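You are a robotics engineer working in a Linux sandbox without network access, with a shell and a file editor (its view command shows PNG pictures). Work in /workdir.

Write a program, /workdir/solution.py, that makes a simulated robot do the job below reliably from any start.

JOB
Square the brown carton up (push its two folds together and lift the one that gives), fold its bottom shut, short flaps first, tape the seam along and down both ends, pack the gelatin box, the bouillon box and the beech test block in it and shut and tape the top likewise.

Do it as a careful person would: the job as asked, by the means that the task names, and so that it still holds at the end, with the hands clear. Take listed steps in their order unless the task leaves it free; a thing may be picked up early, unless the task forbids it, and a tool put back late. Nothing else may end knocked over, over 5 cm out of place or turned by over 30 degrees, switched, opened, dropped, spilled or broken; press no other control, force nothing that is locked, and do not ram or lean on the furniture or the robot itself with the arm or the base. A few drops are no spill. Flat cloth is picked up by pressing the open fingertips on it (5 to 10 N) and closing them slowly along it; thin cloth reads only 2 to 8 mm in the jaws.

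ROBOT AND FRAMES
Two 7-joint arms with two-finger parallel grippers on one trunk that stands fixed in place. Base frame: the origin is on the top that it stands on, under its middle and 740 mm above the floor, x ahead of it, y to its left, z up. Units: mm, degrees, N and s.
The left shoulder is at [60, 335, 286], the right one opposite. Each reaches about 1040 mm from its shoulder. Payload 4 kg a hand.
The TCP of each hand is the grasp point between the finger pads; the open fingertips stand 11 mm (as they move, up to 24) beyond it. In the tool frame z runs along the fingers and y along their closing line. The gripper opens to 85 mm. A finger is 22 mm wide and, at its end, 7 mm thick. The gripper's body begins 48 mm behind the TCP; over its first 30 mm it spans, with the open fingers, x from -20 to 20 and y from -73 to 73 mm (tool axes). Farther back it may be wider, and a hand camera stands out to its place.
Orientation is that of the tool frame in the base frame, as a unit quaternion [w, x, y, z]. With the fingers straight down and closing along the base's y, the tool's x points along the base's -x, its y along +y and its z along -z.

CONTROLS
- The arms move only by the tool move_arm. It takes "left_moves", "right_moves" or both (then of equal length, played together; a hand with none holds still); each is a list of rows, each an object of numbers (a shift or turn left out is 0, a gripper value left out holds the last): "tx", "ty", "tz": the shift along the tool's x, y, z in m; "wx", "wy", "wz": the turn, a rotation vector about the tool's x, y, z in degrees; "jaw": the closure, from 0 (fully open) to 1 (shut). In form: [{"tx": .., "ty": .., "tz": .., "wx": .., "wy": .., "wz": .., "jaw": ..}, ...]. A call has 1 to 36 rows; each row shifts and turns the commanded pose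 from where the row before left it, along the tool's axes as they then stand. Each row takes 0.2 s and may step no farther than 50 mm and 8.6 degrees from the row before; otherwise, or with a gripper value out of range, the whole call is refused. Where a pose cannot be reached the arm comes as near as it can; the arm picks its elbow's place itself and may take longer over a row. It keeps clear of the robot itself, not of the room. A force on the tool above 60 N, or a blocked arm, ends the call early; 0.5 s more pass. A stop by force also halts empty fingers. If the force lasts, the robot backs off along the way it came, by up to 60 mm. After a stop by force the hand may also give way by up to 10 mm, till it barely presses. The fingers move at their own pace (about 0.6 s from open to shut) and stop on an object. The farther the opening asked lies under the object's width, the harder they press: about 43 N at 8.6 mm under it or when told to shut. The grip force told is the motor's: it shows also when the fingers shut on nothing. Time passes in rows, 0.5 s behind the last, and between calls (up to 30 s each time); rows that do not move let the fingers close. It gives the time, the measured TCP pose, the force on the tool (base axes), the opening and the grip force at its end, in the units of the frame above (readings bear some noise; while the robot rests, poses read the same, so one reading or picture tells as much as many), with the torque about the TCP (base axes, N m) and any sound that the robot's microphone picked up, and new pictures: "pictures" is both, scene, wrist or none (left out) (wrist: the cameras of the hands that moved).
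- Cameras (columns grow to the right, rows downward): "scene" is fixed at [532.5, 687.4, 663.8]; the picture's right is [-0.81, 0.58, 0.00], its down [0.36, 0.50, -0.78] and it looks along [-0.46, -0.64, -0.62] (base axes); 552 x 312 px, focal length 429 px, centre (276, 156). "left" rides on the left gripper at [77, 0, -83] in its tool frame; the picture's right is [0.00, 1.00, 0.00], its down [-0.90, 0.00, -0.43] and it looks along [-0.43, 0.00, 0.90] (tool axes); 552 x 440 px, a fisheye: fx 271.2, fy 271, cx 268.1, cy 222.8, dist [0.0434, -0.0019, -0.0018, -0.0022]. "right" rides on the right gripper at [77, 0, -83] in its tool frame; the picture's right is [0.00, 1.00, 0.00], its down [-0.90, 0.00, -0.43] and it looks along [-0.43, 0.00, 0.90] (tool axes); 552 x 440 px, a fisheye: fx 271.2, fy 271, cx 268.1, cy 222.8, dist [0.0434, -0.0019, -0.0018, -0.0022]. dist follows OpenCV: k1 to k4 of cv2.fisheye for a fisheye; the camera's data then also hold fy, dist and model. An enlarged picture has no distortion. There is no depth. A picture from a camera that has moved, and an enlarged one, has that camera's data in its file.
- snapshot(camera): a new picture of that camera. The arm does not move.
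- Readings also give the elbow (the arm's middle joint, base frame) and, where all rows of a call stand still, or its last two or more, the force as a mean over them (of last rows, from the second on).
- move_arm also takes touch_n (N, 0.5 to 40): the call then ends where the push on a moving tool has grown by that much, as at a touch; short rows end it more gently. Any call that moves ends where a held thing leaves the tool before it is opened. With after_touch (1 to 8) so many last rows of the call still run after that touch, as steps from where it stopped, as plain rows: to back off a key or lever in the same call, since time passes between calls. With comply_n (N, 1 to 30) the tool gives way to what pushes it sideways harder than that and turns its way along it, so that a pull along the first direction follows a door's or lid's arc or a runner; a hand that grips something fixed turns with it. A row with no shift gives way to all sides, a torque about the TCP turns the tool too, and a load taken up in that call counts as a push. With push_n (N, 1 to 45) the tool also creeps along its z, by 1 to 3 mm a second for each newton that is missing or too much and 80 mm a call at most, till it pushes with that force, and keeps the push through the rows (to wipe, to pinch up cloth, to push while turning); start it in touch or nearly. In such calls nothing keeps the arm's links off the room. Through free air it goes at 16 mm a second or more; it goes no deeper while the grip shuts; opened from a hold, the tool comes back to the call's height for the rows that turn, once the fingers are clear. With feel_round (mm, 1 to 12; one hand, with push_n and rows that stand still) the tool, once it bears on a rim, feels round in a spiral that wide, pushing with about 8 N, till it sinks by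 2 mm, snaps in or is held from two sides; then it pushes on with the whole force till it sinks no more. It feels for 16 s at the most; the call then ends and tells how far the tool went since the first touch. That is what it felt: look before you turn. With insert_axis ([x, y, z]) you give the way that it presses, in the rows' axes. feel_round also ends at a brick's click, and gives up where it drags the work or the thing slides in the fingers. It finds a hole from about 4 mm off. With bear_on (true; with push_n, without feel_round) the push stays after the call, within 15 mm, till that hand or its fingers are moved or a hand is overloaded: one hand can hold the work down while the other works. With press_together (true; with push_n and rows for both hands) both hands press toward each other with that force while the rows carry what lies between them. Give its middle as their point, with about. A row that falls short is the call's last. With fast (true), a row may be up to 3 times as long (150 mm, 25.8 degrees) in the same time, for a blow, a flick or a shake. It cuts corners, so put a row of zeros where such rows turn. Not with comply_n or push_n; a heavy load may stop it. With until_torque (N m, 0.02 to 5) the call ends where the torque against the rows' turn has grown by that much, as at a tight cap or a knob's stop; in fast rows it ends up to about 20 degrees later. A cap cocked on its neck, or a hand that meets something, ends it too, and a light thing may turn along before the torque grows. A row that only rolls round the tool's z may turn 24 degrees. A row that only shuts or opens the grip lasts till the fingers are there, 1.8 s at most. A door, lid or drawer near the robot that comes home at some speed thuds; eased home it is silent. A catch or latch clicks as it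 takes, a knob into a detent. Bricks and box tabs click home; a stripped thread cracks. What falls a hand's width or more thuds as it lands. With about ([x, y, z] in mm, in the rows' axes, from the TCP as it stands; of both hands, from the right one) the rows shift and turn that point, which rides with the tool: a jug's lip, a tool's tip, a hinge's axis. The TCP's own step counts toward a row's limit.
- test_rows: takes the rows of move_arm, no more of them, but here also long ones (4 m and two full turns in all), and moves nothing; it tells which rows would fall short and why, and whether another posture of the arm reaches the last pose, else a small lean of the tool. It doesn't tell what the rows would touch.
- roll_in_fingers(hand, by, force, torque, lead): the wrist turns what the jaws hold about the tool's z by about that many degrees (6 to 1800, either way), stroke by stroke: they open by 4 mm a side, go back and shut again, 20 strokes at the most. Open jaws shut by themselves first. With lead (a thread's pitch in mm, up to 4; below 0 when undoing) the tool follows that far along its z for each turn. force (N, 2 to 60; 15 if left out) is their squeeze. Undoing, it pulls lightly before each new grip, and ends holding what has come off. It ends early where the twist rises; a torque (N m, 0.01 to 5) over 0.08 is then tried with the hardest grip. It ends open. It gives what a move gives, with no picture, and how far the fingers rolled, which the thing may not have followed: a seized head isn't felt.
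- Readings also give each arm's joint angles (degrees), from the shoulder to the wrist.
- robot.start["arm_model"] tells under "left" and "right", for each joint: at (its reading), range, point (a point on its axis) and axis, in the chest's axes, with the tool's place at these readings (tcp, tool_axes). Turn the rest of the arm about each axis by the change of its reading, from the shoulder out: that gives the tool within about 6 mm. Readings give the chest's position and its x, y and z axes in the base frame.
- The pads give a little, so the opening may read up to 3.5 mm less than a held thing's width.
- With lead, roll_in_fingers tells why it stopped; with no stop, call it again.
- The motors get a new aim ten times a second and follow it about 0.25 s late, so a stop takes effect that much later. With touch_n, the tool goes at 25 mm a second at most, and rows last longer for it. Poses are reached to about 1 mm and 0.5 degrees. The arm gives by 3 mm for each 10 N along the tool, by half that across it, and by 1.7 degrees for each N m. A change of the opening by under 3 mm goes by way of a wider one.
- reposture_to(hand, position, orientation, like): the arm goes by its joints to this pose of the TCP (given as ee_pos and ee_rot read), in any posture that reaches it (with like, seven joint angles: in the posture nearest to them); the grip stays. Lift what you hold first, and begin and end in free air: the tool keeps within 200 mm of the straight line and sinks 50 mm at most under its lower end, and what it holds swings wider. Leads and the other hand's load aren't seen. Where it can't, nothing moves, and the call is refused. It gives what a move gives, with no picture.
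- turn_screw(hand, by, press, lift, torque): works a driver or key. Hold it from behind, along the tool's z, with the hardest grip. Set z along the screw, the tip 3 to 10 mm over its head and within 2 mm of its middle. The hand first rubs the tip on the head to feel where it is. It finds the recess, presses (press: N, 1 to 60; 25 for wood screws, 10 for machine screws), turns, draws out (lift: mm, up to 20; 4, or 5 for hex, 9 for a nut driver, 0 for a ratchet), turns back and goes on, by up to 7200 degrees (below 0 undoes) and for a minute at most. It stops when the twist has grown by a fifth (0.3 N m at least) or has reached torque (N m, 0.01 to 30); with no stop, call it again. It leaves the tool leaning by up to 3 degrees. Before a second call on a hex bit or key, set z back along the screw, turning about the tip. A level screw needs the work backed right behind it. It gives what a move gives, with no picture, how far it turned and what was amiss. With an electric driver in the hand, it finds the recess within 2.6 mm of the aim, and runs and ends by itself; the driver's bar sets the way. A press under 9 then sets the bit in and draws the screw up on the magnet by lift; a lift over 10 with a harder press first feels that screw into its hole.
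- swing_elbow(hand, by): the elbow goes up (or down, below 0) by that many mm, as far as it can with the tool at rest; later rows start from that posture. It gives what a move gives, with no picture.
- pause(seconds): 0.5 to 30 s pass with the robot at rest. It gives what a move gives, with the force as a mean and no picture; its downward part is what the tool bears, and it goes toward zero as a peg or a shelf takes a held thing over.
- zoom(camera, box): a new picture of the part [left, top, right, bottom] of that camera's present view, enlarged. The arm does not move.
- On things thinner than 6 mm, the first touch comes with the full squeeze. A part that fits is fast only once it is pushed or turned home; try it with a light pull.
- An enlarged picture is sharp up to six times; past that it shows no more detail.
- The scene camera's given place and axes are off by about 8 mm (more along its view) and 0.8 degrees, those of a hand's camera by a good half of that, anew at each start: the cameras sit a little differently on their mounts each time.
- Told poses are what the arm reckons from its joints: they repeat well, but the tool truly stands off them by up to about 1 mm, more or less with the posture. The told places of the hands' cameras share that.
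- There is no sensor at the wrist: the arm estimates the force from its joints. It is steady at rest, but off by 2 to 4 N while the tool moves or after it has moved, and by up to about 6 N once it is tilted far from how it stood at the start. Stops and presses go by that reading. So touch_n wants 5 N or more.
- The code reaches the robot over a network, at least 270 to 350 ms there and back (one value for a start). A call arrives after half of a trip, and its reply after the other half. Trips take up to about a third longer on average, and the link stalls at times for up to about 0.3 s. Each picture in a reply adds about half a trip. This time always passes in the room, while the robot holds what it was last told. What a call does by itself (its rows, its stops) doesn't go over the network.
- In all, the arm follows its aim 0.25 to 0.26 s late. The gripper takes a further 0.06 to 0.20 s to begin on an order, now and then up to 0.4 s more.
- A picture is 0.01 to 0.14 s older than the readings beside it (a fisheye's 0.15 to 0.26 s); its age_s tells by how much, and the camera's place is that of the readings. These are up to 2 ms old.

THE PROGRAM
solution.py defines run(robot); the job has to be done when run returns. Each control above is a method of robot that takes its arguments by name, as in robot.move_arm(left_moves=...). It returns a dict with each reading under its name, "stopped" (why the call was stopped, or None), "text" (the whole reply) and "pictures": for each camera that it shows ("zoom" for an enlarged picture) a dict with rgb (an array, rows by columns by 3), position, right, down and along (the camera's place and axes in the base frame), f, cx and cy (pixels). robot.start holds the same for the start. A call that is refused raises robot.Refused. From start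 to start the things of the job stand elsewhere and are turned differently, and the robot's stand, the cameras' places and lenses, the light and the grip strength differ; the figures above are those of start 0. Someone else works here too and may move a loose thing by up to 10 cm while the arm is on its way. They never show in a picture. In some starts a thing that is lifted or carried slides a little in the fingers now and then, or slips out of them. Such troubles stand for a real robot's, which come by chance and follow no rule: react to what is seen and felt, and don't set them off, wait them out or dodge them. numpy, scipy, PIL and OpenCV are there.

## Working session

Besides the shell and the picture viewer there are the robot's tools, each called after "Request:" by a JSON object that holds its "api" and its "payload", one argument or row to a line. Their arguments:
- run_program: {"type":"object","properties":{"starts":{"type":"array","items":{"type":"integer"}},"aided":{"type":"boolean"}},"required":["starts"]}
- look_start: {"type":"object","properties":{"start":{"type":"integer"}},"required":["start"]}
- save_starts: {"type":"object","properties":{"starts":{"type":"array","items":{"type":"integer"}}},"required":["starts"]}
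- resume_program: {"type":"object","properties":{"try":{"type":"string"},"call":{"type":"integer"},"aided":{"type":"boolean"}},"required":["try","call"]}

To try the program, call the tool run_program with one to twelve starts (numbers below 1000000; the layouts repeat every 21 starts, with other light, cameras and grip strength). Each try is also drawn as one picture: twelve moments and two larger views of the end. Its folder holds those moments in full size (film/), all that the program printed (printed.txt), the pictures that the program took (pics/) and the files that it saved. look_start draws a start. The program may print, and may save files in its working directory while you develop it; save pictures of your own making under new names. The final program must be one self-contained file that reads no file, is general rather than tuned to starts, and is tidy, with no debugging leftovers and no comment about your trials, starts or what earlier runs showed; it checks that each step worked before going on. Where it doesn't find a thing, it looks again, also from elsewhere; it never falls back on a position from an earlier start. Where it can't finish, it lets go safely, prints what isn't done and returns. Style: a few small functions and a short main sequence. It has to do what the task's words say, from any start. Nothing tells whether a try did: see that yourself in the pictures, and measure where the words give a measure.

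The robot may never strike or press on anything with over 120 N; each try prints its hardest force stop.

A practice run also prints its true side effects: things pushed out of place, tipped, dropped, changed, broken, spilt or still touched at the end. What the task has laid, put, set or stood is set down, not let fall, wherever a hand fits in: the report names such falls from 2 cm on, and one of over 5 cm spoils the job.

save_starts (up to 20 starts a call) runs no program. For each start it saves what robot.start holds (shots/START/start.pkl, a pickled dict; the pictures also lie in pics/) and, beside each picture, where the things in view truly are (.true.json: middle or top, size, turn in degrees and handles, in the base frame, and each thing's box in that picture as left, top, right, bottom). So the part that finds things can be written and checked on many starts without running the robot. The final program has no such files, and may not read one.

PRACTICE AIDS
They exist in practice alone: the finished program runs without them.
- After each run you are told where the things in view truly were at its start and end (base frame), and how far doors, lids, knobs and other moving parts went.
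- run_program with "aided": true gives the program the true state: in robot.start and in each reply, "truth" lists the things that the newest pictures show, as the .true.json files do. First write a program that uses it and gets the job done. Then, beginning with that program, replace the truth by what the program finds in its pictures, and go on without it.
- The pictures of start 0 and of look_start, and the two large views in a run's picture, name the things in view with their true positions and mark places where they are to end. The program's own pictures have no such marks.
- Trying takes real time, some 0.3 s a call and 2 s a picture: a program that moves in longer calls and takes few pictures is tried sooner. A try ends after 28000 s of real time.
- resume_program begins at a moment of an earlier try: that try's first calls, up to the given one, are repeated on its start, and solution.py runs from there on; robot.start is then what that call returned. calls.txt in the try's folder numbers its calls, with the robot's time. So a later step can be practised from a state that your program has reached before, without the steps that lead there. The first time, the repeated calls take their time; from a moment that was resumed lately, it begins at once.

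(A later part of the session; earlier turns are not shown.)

Request:
{"api": "run_program", "payload": {
  "starts": [12],
  "aided": true
}}

```text
start 12: the program ran to its end; ended at 2 s after 3 calls; force stops 0; side effects: none; picture: runs/003_start12/film.png
truly, at the start (base frame, mm): brown carton middle [99.0, 123.0, 2.0], turned 123.0 degrees; gelatin box middle [85.0, -157.0, 15.0], turned 148.0 degrees; brown carton inside top [137.0, 147.0, 79.0], turned 123.0 degrees; bouillon box middle [300.0, -28.0, 16.0], turned 61.0 degrees; beech test block middle [194.0, -123.0, 18.0], turned 129.0 degrees; brown carton left bottom flap middle [190.0, 140.0, 8.0], turned to 0.0 degrees (shut 90.0, open 0.0); brown carton front bottom flap middle [174.0, 172.0, 2.0], turned to 0.0 degrees (shut 90.0, open 0.0); brown carton left wall middle [119.0, 94.0, 8.0], turned to 2.0 degrees (shut 90.0, open 0.0); brown carton back bottom flap middle [92.0, 297.0, 11.0], turned to 0.0 degrees (shut 90.0, open 0.0)
truly, at the end (base frame, mm): brown carton middle [99.0, 123.0, 2.0], turned 123.0 degrees; gelatin box middle [85.0, -157.0, 15.0], turned 148.0 degrees; brown carton inside top [137.0, 147.0, 79.0], turned 123.0 degrees; bouillon box middle [300.0, -28.0, 16.0], turned 61.0 degrees; beech test block middle [194.0, -123.0, 18.0], turned 129.0 degrees; brown carton left bottom flap middle [190.0, 140.0, 8.0], turned to 0.0 degrees (shut 90.0, open 0.0); brown carton front bottom flap middle [174.0, 172.0, 2.0], turned to 0.0 degrees (shut 90.0, open 0.0); brown carton left wall middle [119.0, 94.0, 8.0], turned to 2.0 degrees (shut 90.0, open 0.0); brown carton back bottom flap middle [92.0, 297.0, 11.0], turned to 0.0 degrees (shut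 90.0, open 0.0)
truly, parts that move: brown carton left bottom flap turns from 90 (shut) to 0 (open) degrees: 0 at the start, 0 to 0 on the way, 0 at the end; brown carton front bottom flap turns from 90 (shut) to 0 (open) degrees: 0 at the start, 0 to 0 on the way, 0 at the end; brown carton left wall turns from 90 (shut) to 0 (open) degrees: 2 at the start, 2 to 2 on the way, 2 at the end; brown carton back bottom flap turns from 90 (shut) to 0 (open) degrees: 0 at the start, 0 to 0 on the way, 0 at the end
size': [60.0, 40.0, 35.0], 'yaw': 129.0, 'tilt': 0, 'foot_top_z': [0.0, 35.0]}, {'name': 'brown carton left bottom flap', 'centre': [190.0, 140.0, 8.0], 'handles': [[202.0, 176.0, 9.0]], 'moves': 'turns', 'axis': [-0.55, 0.84, 0.03], 'pivot': [158.0, 119.0, 8.0], 'now': 0.0, 'shut_open': [90.0, 0.0]}, {'name': 'brown carton front bottom flap', 'centre': [174.0, 172.0, 2.0], 'handles': [[218.0, 158.0, 2.0]], 'moves': 'turns', 'axis': [0.55, -0.84, 0.0], 'pivot': [142.0, 151.0, 2.0], 'now': 0.0, 'shut_open': [90.0, 0.0]}, {'name': 'brown carton left wall', 'centre': [119.0, 94.0, 8.0], 'moves': 'turns', 'axis': [0.84, 0.55, 0.0], 'pivot': [78.0, 156.0, 9.0], 'now': 2.0, 'shut_open': [90.0, 0.0]}, {'name': 'brown carton back bottom flap', 'centre': [92.0, 297.0, 11.0], 'handles': [[97.0, 343.0, 11.0]], 'moves': 'turns', 'axis': [-0.55, 0.84, 0.0], 'pivot': [60.0, 276.0, 11.0], 'now': 0.0, 'shut_open': [90.0, 0.0]}]
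(312, 552, 3)
1.95 times; it has an f, cx and cy of its own
[{'name': 'brown carton', 'centre': [99.0, 123.0, 2.0], 'size': [220.0, 101.0, 4.0], 'yaw': 123.0, 'tilt': 0, 'foot_top_z': [0.0, 4.0]}, {'name': 'gelatin box', 'centre': [85.0, -157.0, 15.0], 'size': [85.0, 54.0, 30.0], 'yaw': 148.0, 'tilt': 0, 'foot_top_z': [0.0, 30.0]}, {'name': 'brown carton inside', 'top': [137.0, 147.0, 79.0], 'size': [208.0, 138.0], 'yaw': 123.0}, {'name': 'bouillon box', 'centre': [300.0, -28.0, 16.0], 'size': [75.0, 46.0, 32.0], 'yaw': 61.0, 'tilt': 0, 'foot_top_z': [0.0, 32.0]}, {'name': 'beech test block', 'centre': [194.0, -123.0, 18.0], 'size': [60.0, 40.0, 35.0], 'yaw': 129.0, 'tilt': 0, 'foot_top_z': [0.0, 35.0]}, {'name': 'brown carton left bottom flap', 'centre': [190.0, 140.0, 8.0], 'handles': [[202.0, 176.0, 9.0]], 'moves': 'turns', 'axis': [-0.55, 0.84, 0.03], 'pivot': [158.0, 119.0, 8.0], 'now': 0.0, 'shut_open': [90.0, 0.0]}, {'name': 'brown carton front bottom flap', 'centre': [174.0, 172.0, 2.0], 'handles': [[218.0, 158.0, 2.0]], 'moves': 'turns', 'axis': [0.55, -0.84, 0.0], 'pivot': [142.0, 151.0, 2.0], 'now': 0.0, 'shut_open': [90.0, 0.0]}, {'name': 'brown carton left wall', 'centre': [119.0, 94.0, 8.0], 'moves': 'turns', 'axis': [0.84, 0.55, 0.0], 'pivot': [78.0, 156.0, 9.0], 'now': 2.0, 'shut_open': [90.0, 0.0]}, {'name': 'brown carton back bottom flap', 'centre': [92.0, 297.0, 11.0], 'handles': [[97.0, 343.0, 11.0]], 'moves': 'turns', 'axis': [-0.55, 0.84, 0.0], 'pivot': [60.0, 276.0, 11.0], 'now': 0.0, 'shut_open': [90.0, 0.0]}]
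(312, 552, 3)
```

```bash
cd /workdir && ls -R runs/003_start12; cat runs/003_start12/calls.txt; python3 -c "
from PIL import Image
import glob
fs=sorted(glob.glob('runs/003_start12/pics/*zoom*.png'))
M=Image.new('RGB',(1104,624*3))
for i,f in enumerate(fs): M.paste(Image.open(f).resize((1104,624),Image.LANCZOS),(0,624*i))
M.save('/tmp/z.png')"
```

```text
runs/003_start12:
calls.txt
film
film.png
pics
printed.txt
solution.py

runs/003_start12/film:
00_0s.png
01_0s.png
02_0s.png
03_0s.png
04_0s.png
05_0s.png
06_2s.png
07_2s.png
08_2s.png
09_2s.png
10_2s.png
11_2s.png

runs/003_start12/pics:
000_left.json
000_left.png
000_right.json
000_right.png
000_scene.json
000_scene.png
001_zoom.json
001_zoom.png
002_zoom.json
002_zoom.png
003_zoom.json
003_zoom.png
1 0.2 s zoom
2 0.7 s zoom
3 1.2 s zoom
```

View /tmp/z.png

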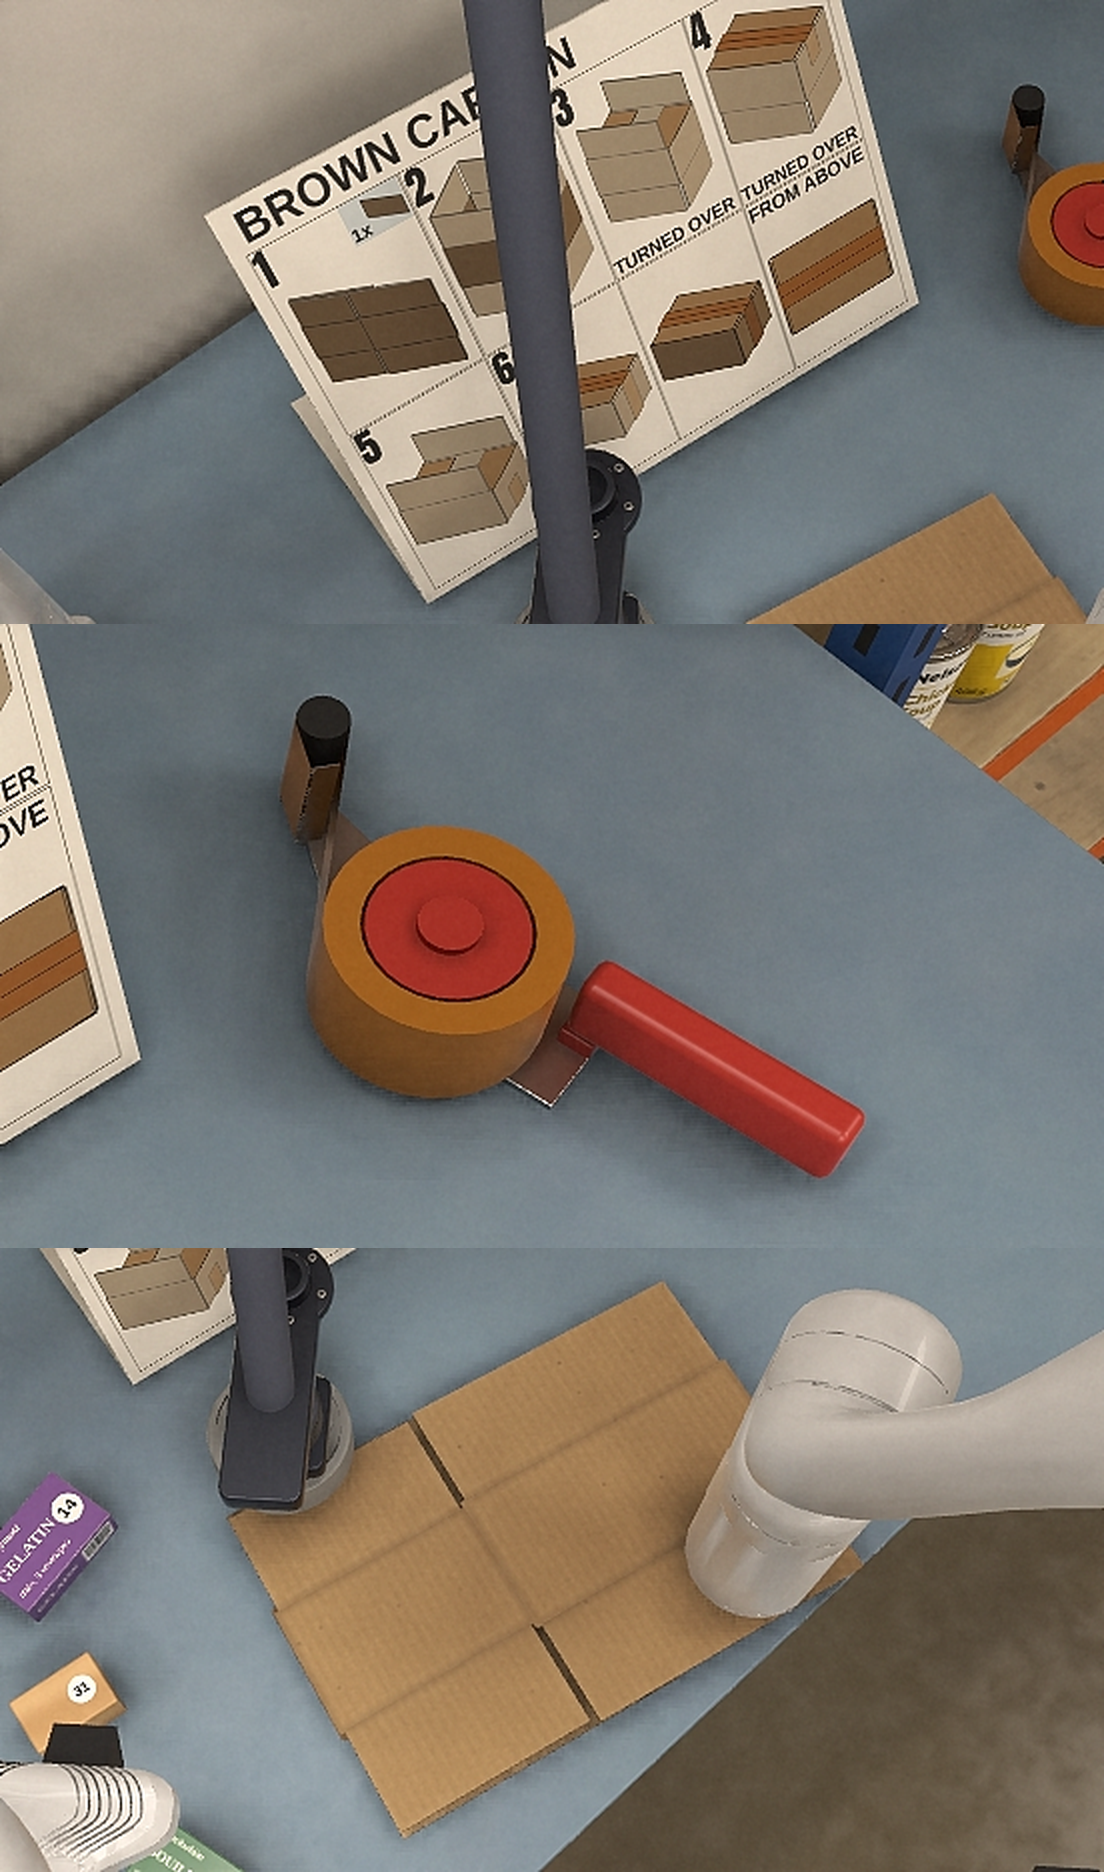

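```bash
mkdir -p /workdir/dev && cd /workdir && cat > dev/topview.py <<'EOF'
import pickle,json,numpy as np,cv2
from PIL import Image
def proj(p,P):
    d=P-np.array(p['position']); x=d@p['right'];y=d@p['down'];z=d@p['along']
    return np.stack([p['cx']+p['f']*x/z,p['cy']+p['f']*y/z],-1)
tiles=[]
for s in [1,6,11,2,14,7,8,13,9,12,16,19]:
    d=pickle.load(open(f'shots/{s}/start.pkl','rb'));p=d['pictures']['scene']
    sc=3.6
    X,Y=np.meshgrid(np.arange(750,-750,-sc),np.arange(1000,-900,-sc),indexing='ij')
    uv=proj(p,np.stack([X,Y,0*X+5],-1)).astype(np.float32)
    im=cv2.remap(p['rgb'],uv[...,0],uv[...,1],cv2.INTER_LINEAR)
    f=lambda x,y:(int((1000-y)/sc),int((750-x)/sc))
    for g in range(-800,1001,200):
        cv2.line(im,f(g,1000),f(g,-900),(90,90,90),1);cv2.line(im,f(750,g),f(-750,g),(90,90,90),1)
    for c in [(60,330),(60,-330),(0,0)]: cv2.circle(im,f(*c),int(46/sc),(255,0,0),1)
    cv2.putText(im,str(s),(5,20),0,0.7,(255,255,0),2)
    tiles.append(im)
M=np.vstack([np.hstack(tiles[i:i+3]) for i in range(0,12,3)])
Image.fromarray(M).save('/tmp/top.png')
EOF
python3 dev/topview.py
```

```text
(no output)
```

View /tmp/top.png

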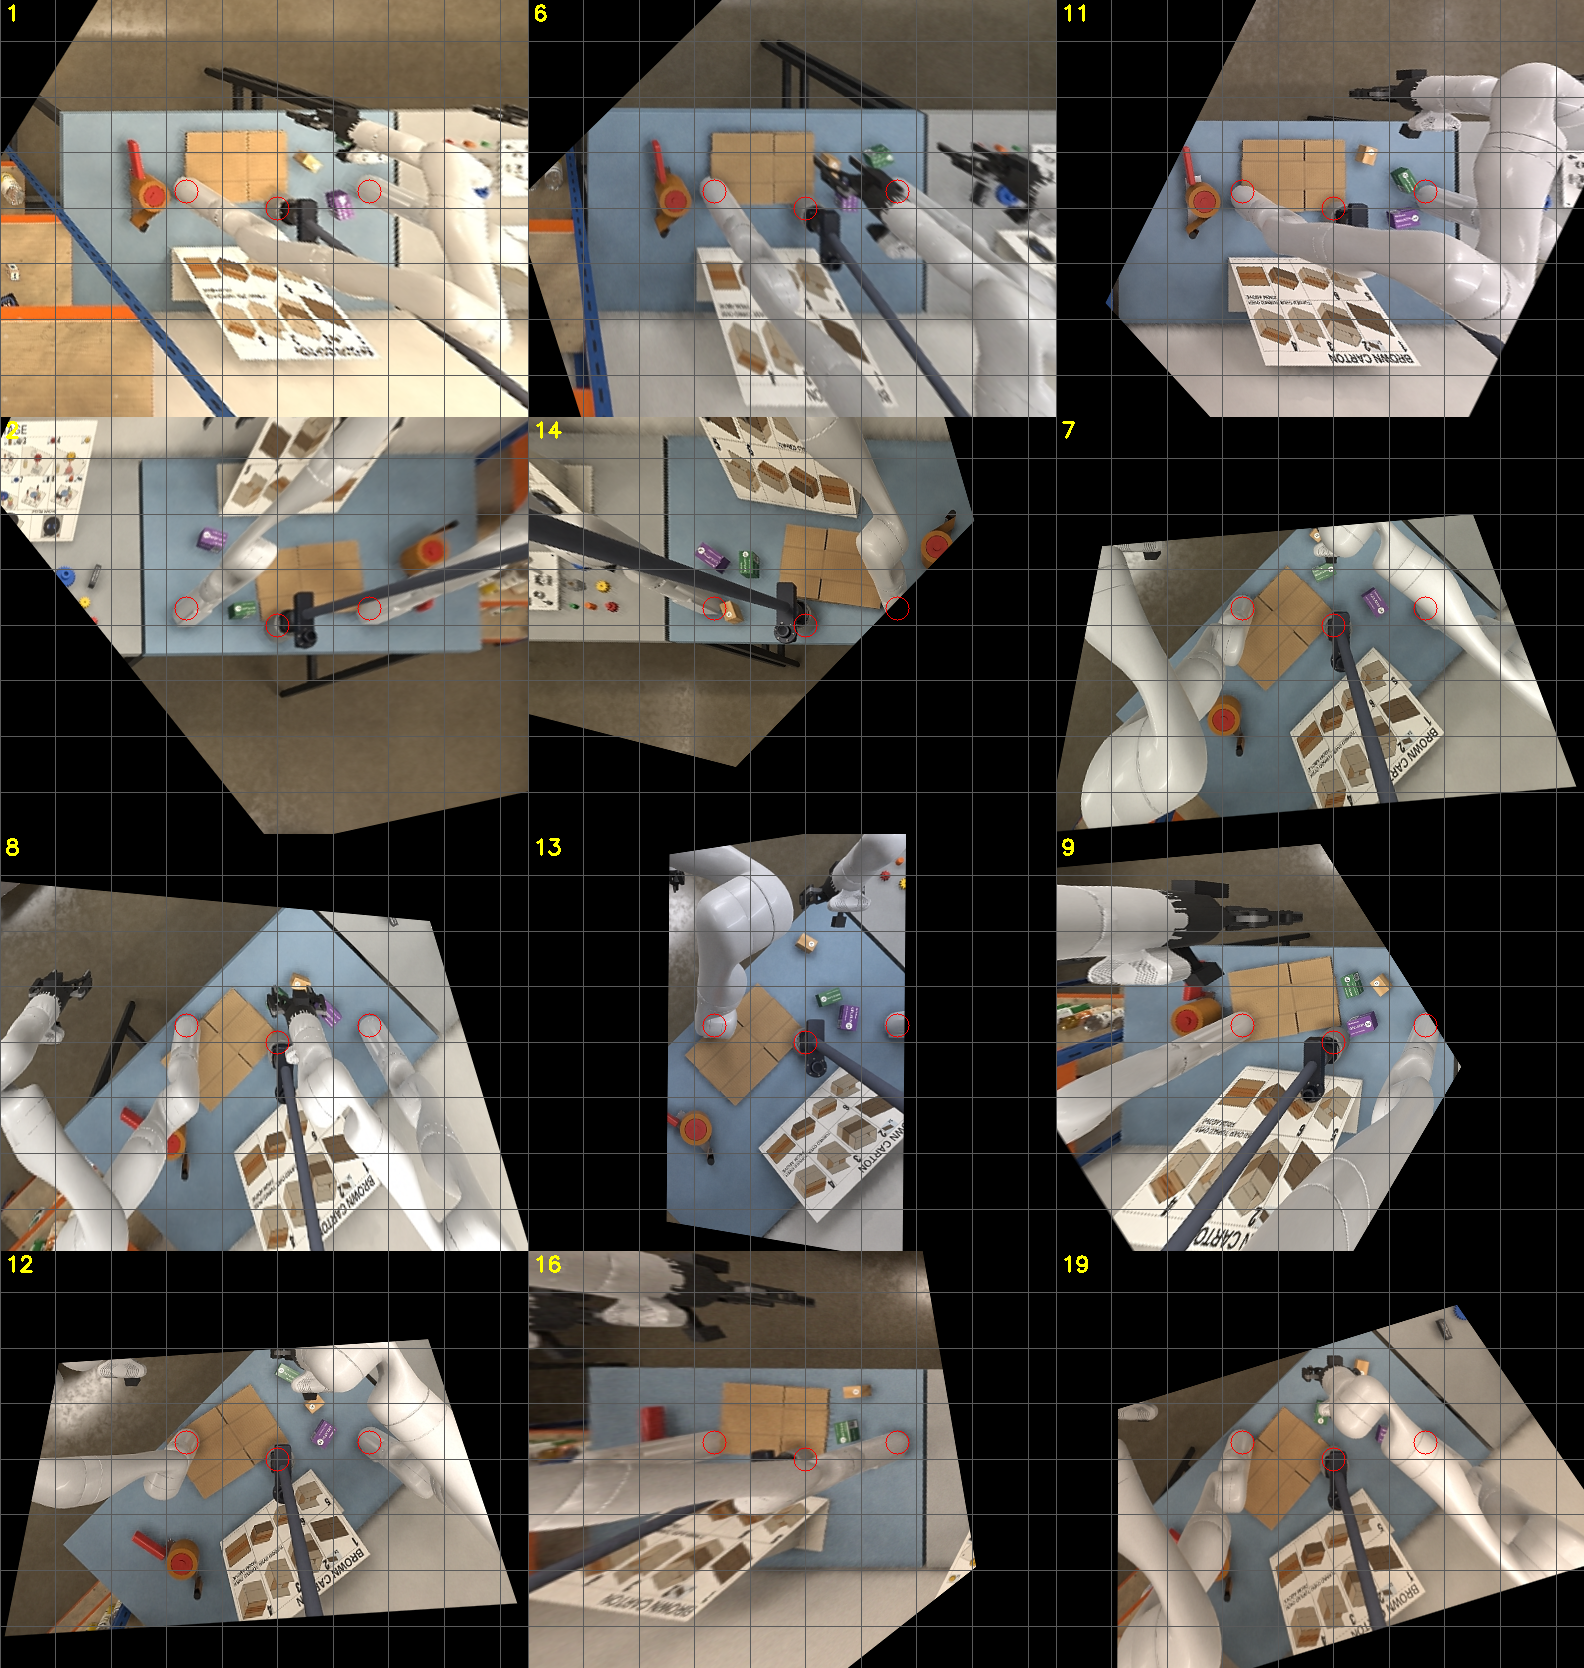

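```bash
cd /workdir && cat > dev/lib.py <<'EOF'
import numpy as np, cv2, time, pickle
from scipy.spatial.transform import Rotation as Rot, Slerp
np.set_printoptions(precision=1, suppress=True, linewidth=170)
X,Y,Z=np.eye(3)
def unit(v):
    v=np.asarray(v,float); return v/np.linalg.norm(v)
def turn(axis,deg): return Rot.from_rotvec(unit(axis)*np.radians(deg)).as_matrix()
def pose(p,R=np.eye(3)):
    T=np.eye(4);T[:3,:3]=R;T[:3,3]=p;return T
def axes(z,y=None,x=None):
    z=unit(z)
    if y is None: y=np.cross(z,x)
    x=unit(np.cross(y,z)); return np.column_stack([x,np.cross(z,x),z])
def shifted(T,d):
    T=T.copy();T[:3,3]+=d;return T
def about(T,point,axis,deg):
    R=turn(axis,deg);point=np.asarray(point,float);return pose(point-R@point,R)@T
def quat(R):
    q=Rot.from_matrix(R).as_quat();return [float(q[3]),*map(float,q[:3])]
def unquat(q): return Rot.from_quat([*q[1:],q[0]]).as_matrix()
def heading(d): return np.array([np.cos(np.radians(d)),np.sin(np.radians(d)),0])
inv=np.linalg.inv
class Kin:
    def __init__(s,m,chest):
        s.at=np.array(m['at']);s.rng=np.array(m['range']);s.pt=np.array(m['point'])+chest
        s.ax=np.array([unit(a) for a in m['axis']]);s.T0=pose(np.array(m['tcp'])+chest,Rot.from_matrix(np.array(m['tool_axes']).T).as_matrix())
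        s.K=np.array([np.cross(np.eye(3),a) for a in s.ax]);s.K2=s.K@s.K
    def fk(s,q):
        d=np.radians(np.asarray(q)-s.at)[:,None,None];Rs=np.eye(3)+np.sin(d)*s.K+(1-np.cos(d))*s.K2
        R=np.eye(3);t=np.zeros(3);P=np.empty((7,3));A=np.empty((7,3))
        for i in range(7):
            P[i]=R@s.pt[i]+t;A[i]=R@s.ax[i]
            R=R@Rs[i];t=P[i]-R@s.pt[i]
        return pose(t,R)@s.T0,P,A
    def ik(s,T,q,n=60):
        q=np.array(q,float)
        for _ in range(n):
            F,P,A=s.fk(q)
            e=np.r_[T[:3,3]-F[:3,3],200*Rot.from_matrix(T[:3,:3]@F[:3,:3].T).as_rotvec()]
            ne=np.linalg.norm(e)
            if ne<0.3: break
            J=np.vstack([np.cross(A,F[:3,3]-P).T,200*A.T])
            e*=min(1,120/ne)
            free=np.ones(7)
            for k in range(2):
                Jf=J*free
                dq=np.degrees(Jf.T@np.linalg.solve(Jf@Jf.T+100*np.eye(6),e))
                bad=(q+dq<s.rng[:,0])|(q+dq>s.rng[:,1])
                if not bad.any(): break
                if k==0: q=np.where(bad,np.clip(q+dq,s.rng[:,0],s.rng[:,1]),q);free=1.0*~bad
            q=np.clip(q+dq,s.rng[:,0],s.rng[:,1])
        return q,ne
def project(cam,P):
    d=np.asarray(P,float)-np.array(cam['position']);x=d@cam['right'];y=d@cam['down'];z=d@cam['along']
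    if cam.get('model')=='fisheye':
        r=np.hypot(x,y)+1e-9;t=np.arctan2(r,z);k=cam['dist']
        s=t*(1+k[0]*t**2+k[1]*t**4+k[2]*t**6+k[3]*t**8)/r
    else: s=1/np.maximum(z,1e-6)
    return np.stack([cam['cx']+cam['f']*x*s,cam['cy']+cam.get('fy',cam['f'])*y*s],-1)
def ray(cam,uv):
    uv=np.asarray(uv,float);x=(uv[...,0]-cam['cx'])/cam['f'];y=(uv[...,1]-cam['cy'])/cam.get('fy',cam['f'])
    z=np.ones_like(x)
    if cam.get('model')=='fisheye':
        r=np.hypot(x,y)+1e-9;t=r.copy();k=cam['dist']
        for _ in range(10): t=r/(1+k[0]*t**2+k[1]*t**4+k[2]*t**6+k[3]*t**8)
        x,y,z=x*np.sin(t)/r,y*np.sin(t)/r,np.cos(t)
    d=x[...,None]*np.array(cam['right'])+y[...,None]*np.array(cam['down'])+z[...,None]*np.array(cam['along'])
    return d/np.linalg.norm(d,axis=-1,keepdims=True)
def on_level(cam,uv,z):
    d=ray(cam,uv);p=np.array(cam['position']);return p+d*((z-p[2])/d[...,2])[...,None]
def between(A,B,u):
    w=Rot.from_matrix(A[:3,:3].T@B[:3,:3]).as_rotvec()
    return pose(A[:3,3]+(B[:3,3]-A[:3,3])*u,A[:3,:3]@Rot.from_rotvec(w*u).as_matrix())
def gap(A,B): return np.linalg.norm(A[:3,3]-B[:3,3]),np.degrees(Rot.from_matrix(A[:3,:3].T@B[:3,:3]).magnitude())
class Rig:
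    def __init__(s,robot):
        s.r=robot;s.last=robot.start
        d=pickle.load(open('/workdir/shots/0/start.pkl','rb'))
        s.kin={h:Kin(d['arm_model'][h],np.array(d['chest position'])) for h in('left','right')}
        if 'left_ee_pos' not in s.last: s.last=robot.pause(seconds=0.5)
        s.aim={h:s.at(h) for h in('left','right')}
    def at(s,h): return pose(s.last[h+'_ee_pos'],unquat(s.last[h+'_ee_rot']))
    def q(s,h): return np.array(s.last[h+'_joint angles'])
    def force(s,h): return np.array(s.last[h+'_ft_force'])
    def show(s,tag='',hands=('left','right')):
        r=s.last
        extra=[l for l in r['text'].split('\n') if not l.startswith(('left_','right_','chest','clock','pictures'))]
        for h in hands:
            print(f"{tag} t={r['clock']:.0f} {h[0]} p={np.array(r[h+'_ee_pos'])} err={s.at(h)[:3,3]-s.aim[h][:3,3]},{gap(s.at(h),s.aim[h])[1]:.1f} F={s.force(h)} M={r[h+'_ft_torque']} w={r[h+'_grip_width']} g={r[h+'_finger_force']} q={s.q(h).round().astype(int)}",*extra)
    def rows(s,paths,step=40,deg=8,jaw=None):
        cur={h:s.aim[h] for h in paths};out={h:[] for h in paths};ends={h:[] for h in paths}
        n=max(len(p) for p in paths.values())
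        for i in range(n):
            tg={h:p[min(i,len(p)-1)] for h,p in paths.items()}
            k=max(1,*[int(np.ceil(max(gap(cur[h],tg[h])[0]/step,gap(cur[h],tg[h])[1]/deg)-1e-6)) for h in paths])
            for h in paths:
                prev=cur[h]
                for j in range(k):
                    T=between(cur[h],tg[h],(j+1)/k);D=inv(prev)@T;prev=T
                    v=np.r_[D[:3,3]/1000,np.degrees(Rot.from_matrix(D[:3,:3]).as_rotvec())]
                    row=dict(zip(('tx','ty','tz','wx','wy','wz'),map(float,v)))
                    if jaw and h in jaw: row['jaw']=float(jaw[h])
                    out[h].append(row);ends[h].append(T)
                cur[h]=tg[h]
        return out,ends
    def go(s,left=None,right=None,step=40,deg=8,jaw=None,tag='go',**kw):
        paths={h:([p] if isinstance(p,np.ndarray) else list(p)) for h,p in(('left',left),('right',right)) if p is not None}
        if jaw is not None and not isinstance(jaw,dict): jaw={h:jaw for h in paths}
        rows,ends=s.rows(paths,step,deg,jaw);n=len(next(iter(rows.values())))
        for i in range(0,n,36):
            s.last=s.r.move_arm(**{h+'_moves':rows[h][i:i+36] for h in paths},**kw)
            for h in paths: s.aim[h]=ends[h][min(i+35,n-1)]
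            if s.last['stopped']: break
        if tag: s.show(tag,paths)
        if s.last['stopped']:
            for h in paths: s.aim[h]=s.at(h)
        return s.last
    def test(s,left=None,right=None):
        paths={h:([p] if isinstance(p,np.ndarray) else list(p)) for h,p in(('left',left),('right',right)) if p is not None}
        rows,_=s.rows(paths,1000,170)
        return s.r.test_rows(**{h+'_moves':rows[h] for h in paths})
    def grip(s,h,jaw,tag='grip'):
        s.last=s.r.move_arm(**{h+'_moves':[{'jaw':float(jaw)}]});s.show(tag,[h]);return s.last
    def jump(s,h,T,like=None,tag='jump'):
        kw={} if like is None else {'like':[float(a) for a in like]}
        s.last=s.r.reposture_to(hand=h,position=[float(a) for a in T[:3,3]],orientation=quat(T[:3,:3]),**kw)
        s.aim[h]=T.copy();s.show(tag,[h])
    def wait(s,t=0.5,tag='wait'):
        s.last=s.r.pause(seconds=t)
        if tag: s.show(tag)
    def snap(s,cam='scene',brief=True):
        r=s.r.snapshot(camera=cam);s.truth={t['name'].replace('brown carton','c').strip():t for t in r.get('truth') or []}
        if brief: print('   truth:',' | '.join(f"{''.join(w[0] for w in n.split()[1:]) if 'now' in t else n}:"+(f"{t['now']:.0f}" if 'now' in t else f"{t['centre']} yaw{t['yaw']} tilt{t.get('tilt')}") for n,t in s.truth.items() if n.startswith('c') and 'inside' not in n and 'leaflet' not in n))
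        return r['pictures'][cam]
    def zoom(s,cam,pic,P,half):
        u,v=project(pic,P);H,W=pic['rgb'].shape[:2];hv=half*H/W
        u=np.clip(u,half,W-half);v=np.clip(v,hv,H-hv)
        return s.r.zoom(camera=cam,box=[int(u-half),int(v-hv),int(u+half),int(v+hv)])['pictures']['zoom']
EOF
cat > dev/sheet.py <<'EOF'
import sys,glob,os
from PIL import Image,ImageDraw
run=sorted(glob.glob('/workdir/runs/'+sys.argv[1]+'*'))[-1]
pat=sys.argv[2] if len(sys.argv)>2 else '*'
cols=int(sys.argv[3]) if len(sys.argv)>3 else 3
sl=eval('slice(%s)'%sys.argv[4]) if len(sys.argv)>4 else slice(None)
sc=float(sys.argv[5]) if len(sys.argv)>5 else 1
fs=[f for f in sorted(glob.glob(run+'/pics/'+pat+'.png')) if not os.path.basename(f).startswith('000')][sl]
ims=[Image.open(f).convert('RGB') for f in fs]
ims=[i.resize((int(i.width*sc),int(i.height*sc)),Image.LANCZOS) for i in ims]
W=max(i.width for i in ims)
rows=[ims[i:i+cols] for i in range(0,len(ims),cols)]
M=Image.new('RGB',(W*min(cols,len(ims)),sum(max(i.height for i in r) for r in rows)));y=0;k=0
for r in rows:
    for j,i in enumerate(r):
        M.paste(i,(j*W,y));ImageDraw.Draw(M).text((j*W+3,y+2),os.path.basename(fs[k])[:-4],fill=(255,255,0));k+=1
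    y+=max(i.height for i in r)
M.save('/tmp/s.png');print(run,len(fs),M.size)
EOF
cat > solution.py <<'EOF'
import sys,os
print(os.getcwd())
sys.path.insert(0,'/workdir/dev')
from lib import *
def run(robot):
    g=Rig(robot);t0=time.time()
    C=np.array([-370,360,25.])
    T=pose([-330,400,230],axes(-Z,x=X))
    g.go(left=pose([300,600,300],axes(-Z,x=heading(225))))
    g.go(left=pose([60,720,300],axes(-Z,x=heading(270))))
    g.go(left=pose([-200,600,300],axes(-Z,x=heading(315))))
    g.go(left=T)
    print(time.time()-t0)
    p=g.snap('left'); g.snap('scene')
    print(g.truth.keys())
    print(time.time()-t0)
EOF
```

```text
(no output)
```

Request:
{"api": "run_program", "payload": {
  "starts": [12],
  "aided": true
}}

```text
start 12: the program ran to its end; ended at 12 s after 6 calls; force stops 0; side effects: none; picture: runs/004_start12/film.png
truly, at the start (base frame, mm): brown carton middle [99.0, 123.0, 2.0], turned 123.0 degrees; gelatin box middle [85.0, -157.0, 15.0], turned 148.0 degrees; brown carton inside top [137.0, 147.0, 79.0], turned 123.0 degrees; bouillon box middle [300.0, -28.0, 16.0], turned 61.0 degrees; beech test block middle [194.0, -123.0, 18.0], turned 129.0 degrees; brown carton left bottom flap middle [190.0, 140.0, 8.0], turned to 0.0 degrees (shut 90.0, open 0.0); brown carton front bottom flap middle [174.0, 172.0, 2.0], turned to 0.0 degrees (shut 90.0, open 0.0); brown carton left wall middle [119.0, 94.0, 8.0], turned to 2.0 degrees (shut 90.0, open 0.0); brown carton back bottom flap middle [92.0, 297.0, 11.0], turned to 0.0 degrees (shut 90.0, open 0.0)
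truly, at the end (base frame, mm): brown carton middle [99.0, 123.0, 2.0], turned 123.0 degrees; gelatin box middle [85.0, -157.0, 15.0], turned 148.0 degrees; brown carton inside top [137.0, 147.0, 79.0], turned 123.0 degrees; bouillon box middle [300.0, -28.0, 16.0], turned 61.0 degrees; beech test block middle [194.0, -123.0, 18.0], turned 129.0 degrees; red tape gun middle [-333.0, 377.0, 29.0], turned -124.0 degrees; brown carton right top flap middle [-73.0, 231.0, 4.0], turned to -0.0 degrees (shut 90.0, open 0.0); brown carton back top flap middle [-57.0, 200.0, 11.0], turned to 0.0 degrees (shut 90.0, open 0.0); brown carton left bottom flap middle [190.0, 140.0, 8.0], turned to 0.0 degrees (shut 90.0, open 0.0); brown carton right wall middle [-2.0, 278.0, 4.0], turned to 2.0 degrees (shut 90.0, open 0.0); brown carton left wall middle [119.0, 94.0, 8.0], turned to 2.0 degrees (shut 90.0, open 0.0); brown carton front bottom flap middle [174.0, 172.0, 2.0], turned to 0.0 degrees (shut 90.0, open 0.0); brown carton back wall middle [17.0, 248.0, 11.0], turned to 178.0 degrees (shut 90.0, open 0.0); carton leaflet middle [-250.0, -9.0, 133.0], turned 128.0 degrees
truly, parts that move: brown carton left bottom flap turns from 90 (shut) to 0 (open) degrees: 0 at the start, 0 to 0 on the way, 0 at the end; brown carton front bottom flap turns from 90 (shut) to 0 (open) degrees: 0 at the start, 0 to 0 on the way, 0 at the end; brown carton left wall turns from 90 (shut) to 0 (open) degrees: 2 at the start, 2 to 2 on the way, 2 at the end; brown carton back bottom flap turns from 90 (shut) to 0 (open) degrees: 0 at the start, 0 to 0 on the way, 0 at the end; brown carton back top flap turns from 90 (shut) to 0 (open) degrees: 0 at the start, 0 to 0 on the way, 0 at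 the end; brown carton back wall turns from 90 (shut) to 0 (open) degrees: 178 at the start, 178 to 178 on the way, 178 at the end; brown carton right top flap turns from 90 (shut) to 0 (open) degrees: -0 at the start, -0 to -0 on the way, -0 at the end; brown carton right wall turns from 90 (shut) to 0 (open) degrees: 2 at the start, 2 to 2 on the way, 2 at the end
/workdir/runs/004_start12
go t=3 l p=[300.6 599.5 300.4] err=[ 0.6 -0.5  0.4],0.1 F=[ 0.9 -0.8  1. ] M=[0.03, -0.01, -0.04] w=85.2 g=0.1 q=[ 74 -47  73 100  44  95 131] left joints allow a turn about the tool's z of: [60.0, -360.0]
go t=5 l p=[ 60.3 719.9 300.3] err=[ 0.3 -0.1  0.3],0.4 F=[ 0.6  0.4 -0.1] M=[-0.2, 0.22, -0.04] w=85.2 g=0.1 q=[ 38 -52  73  95  49 100 127] left joints allow a turn about the tool's z of: [60.0, -350.0]
go t=8 l p=[-199.3  601.2  300.3] err=[0.7 1.2 0.3],0.2 F=[0.2 0.4 0.1] M=[0.07, 0.14, -0.04] w=85.2 g=0.1 q=[ -6 -53  70  98  50 101 123] left joints allow a turn about the tool's z of: [60.0, -350.0]
go t=11 l p=[-328.9  400.4  230. ] err=[1.1 0.4 0. ],0.3 F=[-0.2  0.  -0.3] M=[0.02, 0.0, -0.13] w=85.2 g=0.2 q=[-39 -61  74 104  58  97 109] left joints allow a turn about the tool's z of: [70.0, -340.0]
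10.337651491165161
   truth: c:[99.0, 123.0, 2.0] yaw123.0 tilt0 | rtf:-0 | btf:0 | lbf:0 | rw:2 | lw:2 | fbf:0 | bw:178
   truth: c:[99.0, 123.0, 2.0] yaw123.0 tilt0 | rtf:-0 | btf:0 | lbf:0 | rw:2 | lw:2 | fbf:0 | bw:178
dict_keys(['c', 'gelatin box', 'c inside', 'bouillon box', 'beech test block', 'red tape gun', 'c right top flap', 'c back top flap', 'c left bottom flap', 'c right wall', 'c left wall', 'c front bottom flap', 'c back wall', 'carton leaflet'])
13.603024959564209
```

```bash
cd /workdir && python3 dev/sheet.py 004 '*' 2 None 1.5
```

```text
/workdir/runs/004_start12 2 (1656, 660)
```

View /tmp/s.png

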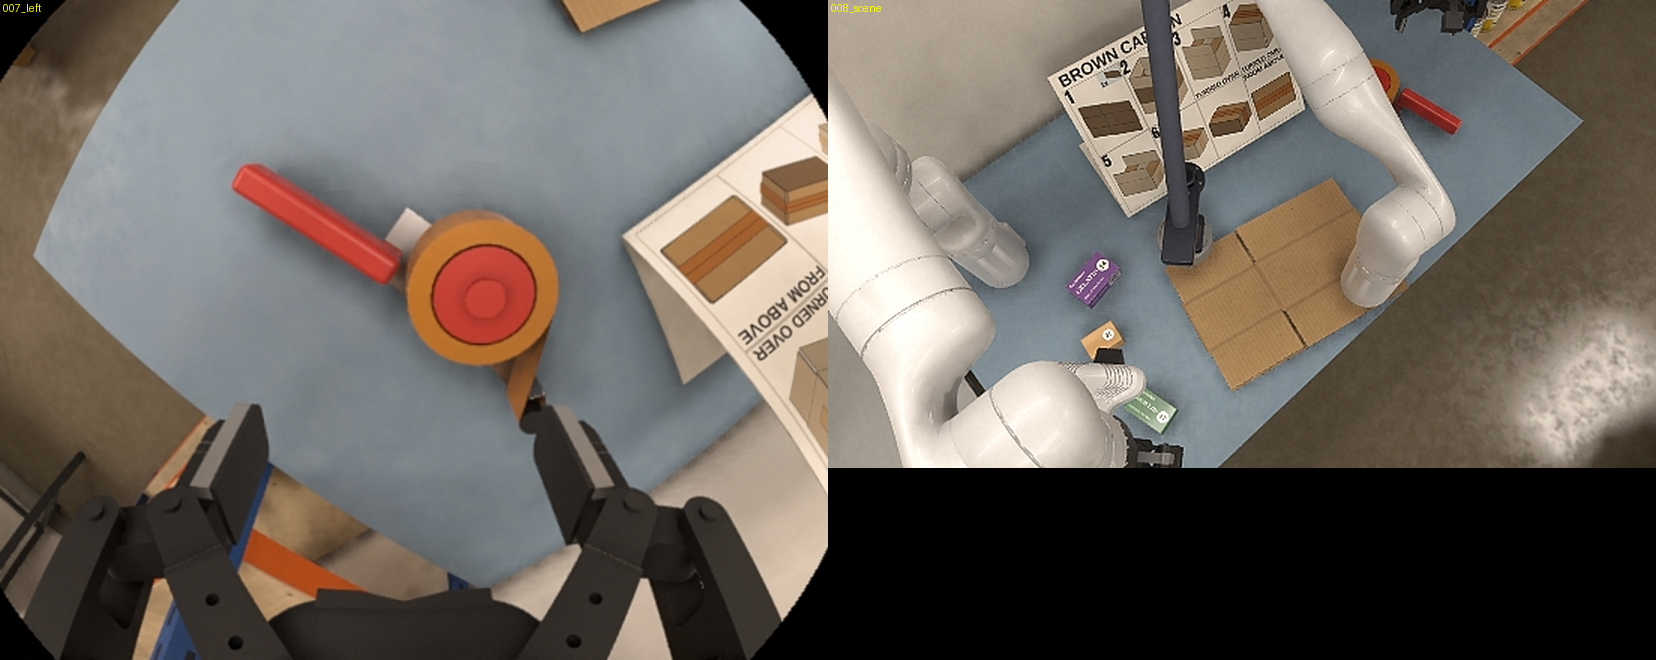

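```bash
cd /workdir && cat >> dev/lib.py <<'EOF'
CAM=pose([77,0,-83],np.column_stack([[0,1,0],[-0.9026,0,-0.4305],[-0.4305,0,0.9026]]))
def view(eye,target,up):
    """tool pose that puts the hand camera at eye looking at target, picture-up toward up"""
    R=axes(np.array(target,float)-eye,y=-np.array(up,float))
    return pose(eye,R)@inv(CAM)
EOF
cat > solution.py <<'EOF'
import sys,os
sys.path.insert(0,'/workdir/dev')
from lib import *
def run(robot):
    g=Rig(robot);t0=time.time()
    p=g.snap('left'); print(g.truth['red tape gun'])
    H=on_level(p,[533/1.5,415/1.5],50);print(H)
    g.go(left=view(H+[0,0,190],H,X))
    p=g.snap('left'); g.zoom('left',p,H,70)
    M=np.array([-333,377,29.])
    g.go(left=view(M+[0,0,420],M,heading(145)-0*X) if False else view(M+[0,0,420],M,heading(-35)))
    p=g.snap('left'); g.zoom('left',p,M,120)
    L=np.array([-250,-9,133.])
    g.go(left=view([-230,420,260],H-[0,0,20],Z))
    p=g.snap('left'); g.zoom('left',p,H-[0,0,20],70)
    g.go(left=view(H+170*heading(100)+[0,0,180],H-[0,0,20],Z))
    p=g.snap('left'); g.zoom('left',p,H-[0,0,20],70)
    print(time.time()-t0)
EOF
```

```text
(no output)
```

Request:
{"api": "resume_program", "payload": {
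  "try": "004_start12",
  "call": 4,
  "aided": true
}}

```text
start 12: the program ran to its end; ended at 26 s after 13 calls; force stops 0; side effects: none; picture: runs/005_start12/film.png
truly, at the start (base frame, mm): brown carton middle [99.0, 123.0, 2.0], turned 123.0 degrees; gelatin box middle [85.0, -157.0, 15.0], turned 148.0 degrees; brown carton inside top [137.0, 147.0, 79.0], turned 123.0 degrees; bouillon box middle [300.0, -28.0, 16.0], turned 61.0 degrees; beech test block middle [194.0, -123.0, 18.0], turned 129.0 degrees; brown carton left bottom flap middle [190.0, 140.0, 8.0], turned to 0.0 degrees (shut 90.0, open 0.0); brown carton front bottom flap middle [174.0, 172.0, 2.0], turned to 0.0 degrees (shut 90.0, open 0.0); brown carton left wall middle [119.0, 94.0, 8.0], turned to 2.0 degrees (shut 90.0, open 0.0); brown carton back bottom flap middle [92.0, 297.0, 11.0], turned to 0.0 degrees (shut 90.0, open 0.0)
truly, at the end (base frame, mm): brown carton middle [99.0, 123.0, 2.0], turned 123.0 degrees; gelatin box middle [85.0, -157.0, 15.0], turned 148.0 degrees; brown carton inside top [137.0, 147.0, 79.0], turned 123.0 degrees; bouillon box middle [300.0, -28.0, 16.0], turned 61.0 degrees; beech test block middle [194.0, -123.0, 18.0], turned 129.0 degrees; red tape gun middle [-333.0, 377.0, 29.0], turned -124.0 degrees; carton leaflet middle [-250.0, -13.0, 133.0], turned 129.0 degrees; brown carton right top flap middle [-73.0, 231.0, 4.0], turned to -0.0 degrees (shut 90.0, open 0.0); brown carton back top flap middle [-57.0, 200.0, 11.0], turned to 0.0 degrees (shut 90.0, open 0.0); brown carton left bottom flap middle [190.0, 140.0, 8.0], turned to 0.0 degrees (shut 90.0, open 0.0); brown carton left wall middle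 [119.0, 94.0, 8.0], turned to 2.0 degrees (shut 90.0, open 0.0); brown carton front bottom flap middle [174.0, 172.0, 2.0], turned to 0.0 degrees (shut 90.0, open 0.0); brown carton back wall middle [17.0, 248.0, 11.0], turned to 178.0 degrees (shut 90.0, open 0.0)
truly, parts that move: brown carton left bottom flap turns from 90 (shut) to 0 (open) degrees: 0 at the start, 0 to 0 on the way, 0 at the end; brown carton front bottom flap turns from 90 (shut) to 0 (open) degrees: 0 at the start, 0 to 0 on the way, 0 at the end; brown carton left wall turns from 90 (shut) to 0 (open) degrees: 2 at the start, 2 to 2 on the way, 2 at the end; brown carton back bottom flap turns from 90 (shut) to 0 (open) degrees: 0 at the start, 0 to 0 on the way, 0 at the end; brown carton back top flap turns from 90 (shut) to 0 (open) degrees: 0 at the start, 0 to 0 on the way, 0 at the end; brown carton back wall turns from 90 (shut) to 0 (open) degrees: 178 at the start, 178 to 178 on the way, 178 at the end; brown carton right top flap turns from 90 (shut) to 0 (open) degrees: -0 at the start, -0 to -0 on the way, -0 at the end; brown carton right wall turns from 90 (shut) to 0 (open) degrees: 2 at the start, 2 to 2 on the way, 2 at the end
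   truth: c:[99.0, 123.0, 2.0] yaw123.0 tilt0 | rtf:-0 | btf:0 | lbf:0 | rw:2 | lw:2 | fbf:0 | bw:178
{'name': 'red tape gun', 'centre': [-333.0, 377.0, 29.0], 'size': [307.0, 125.0, 58.0], 'yaw': -124.0, 'tilt': 0, 'foot_top_z': [0.0, 58.0], 'handles': [[-294.0, 464.0, 29.0]]}
[-452.7  291.2   50. ]
go t=14 l p=[-488.   292.   133.8] err=[-1.6  0.8  1.9],0.2 F=[ 0.3 -1.1 -2.6] M=[0.05, 0.01, -0.04] w=85.2 g=0.0 q=[-22 -77 100  41  65 117 159] left joints allow a turn about the tool's z of: [10.0, -350.0]
   truth: c:[99.0, 123.0, 2.0] yaw123.0 tilt0 | lbf:0 | lw:2 | fbf:0 | rtf:-0
go t=18 l p=[-373.7  385.3  318.7] err=[-13.  -11.1 -22.2],3.6 F=[ 0.3 -0.8 -1.4] M=[-0.07, 0.05, -0.04] w=85.2 g=0.0 q=[-15 -46 118  61  38 117 175] left hand out of reach, approached as far as the arm can: row 7 (row 7: joint 6, 7 at its end (1 is at the shoulder); short by 29.0 mm and 4.0 degrees) left joints allow a turn about the tool's z of: [0.0, -360.0]
   truth: c:[99.0, 123.0, 2.0] yaw123.0 tilt0 | lbf:0 | lw:2 | fbf:0
go t=20 l p=[-365.1  385.6  300.2] err=[-84.9  -5.3 137.4],113.1 F=[ 1.  -0.3 -0.5] M=[-0.07, 0.29, -0.06] w=85.2 g=0.0 q=[-14 -48 113  68  46 118 175] left hand out of reach, approached as far as the arm can: row 2 (row 2: joint 6, 7 at its end (1 is at the shoulder); short by 4.0 mm and 4.0 degrees) left joints allow a turn about the tool's z of: [0.0, -360.0]
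   truth: c:[99.0, 123.0, 2.0] yaw123.0 tilt0 | lbf:0 | lw:2 | fbf:0 | rtf:-0
go t=24 l p=[-388.9  235.6  177. ] err=[  85.6 -179.4   51.2],112.9 F=[-2.4  2.7 12.5] M=[-2.01, 0.08, -0.47] w=85.2 g=0.0 q=[-48 -75 113  51  20 114 173] left joints allow a turn about the tool's z of: [10.0, -360.0] the left forearm leant on something, up to 16 N
   truth: c:[99.0, 123.0, 2.0] yaw123.0 tilt0 | rtf:-0 | btf:0 | lbf:0 | lw:2 | fbf:0 | bw:178
27.77795910835266
```

```bash
cd /workdir && python3 dev/sheet.py 005 '*zoom' 2 None 1.7
```

```text
/workdir/runs/005_start12 4 (1876, 1876)
```

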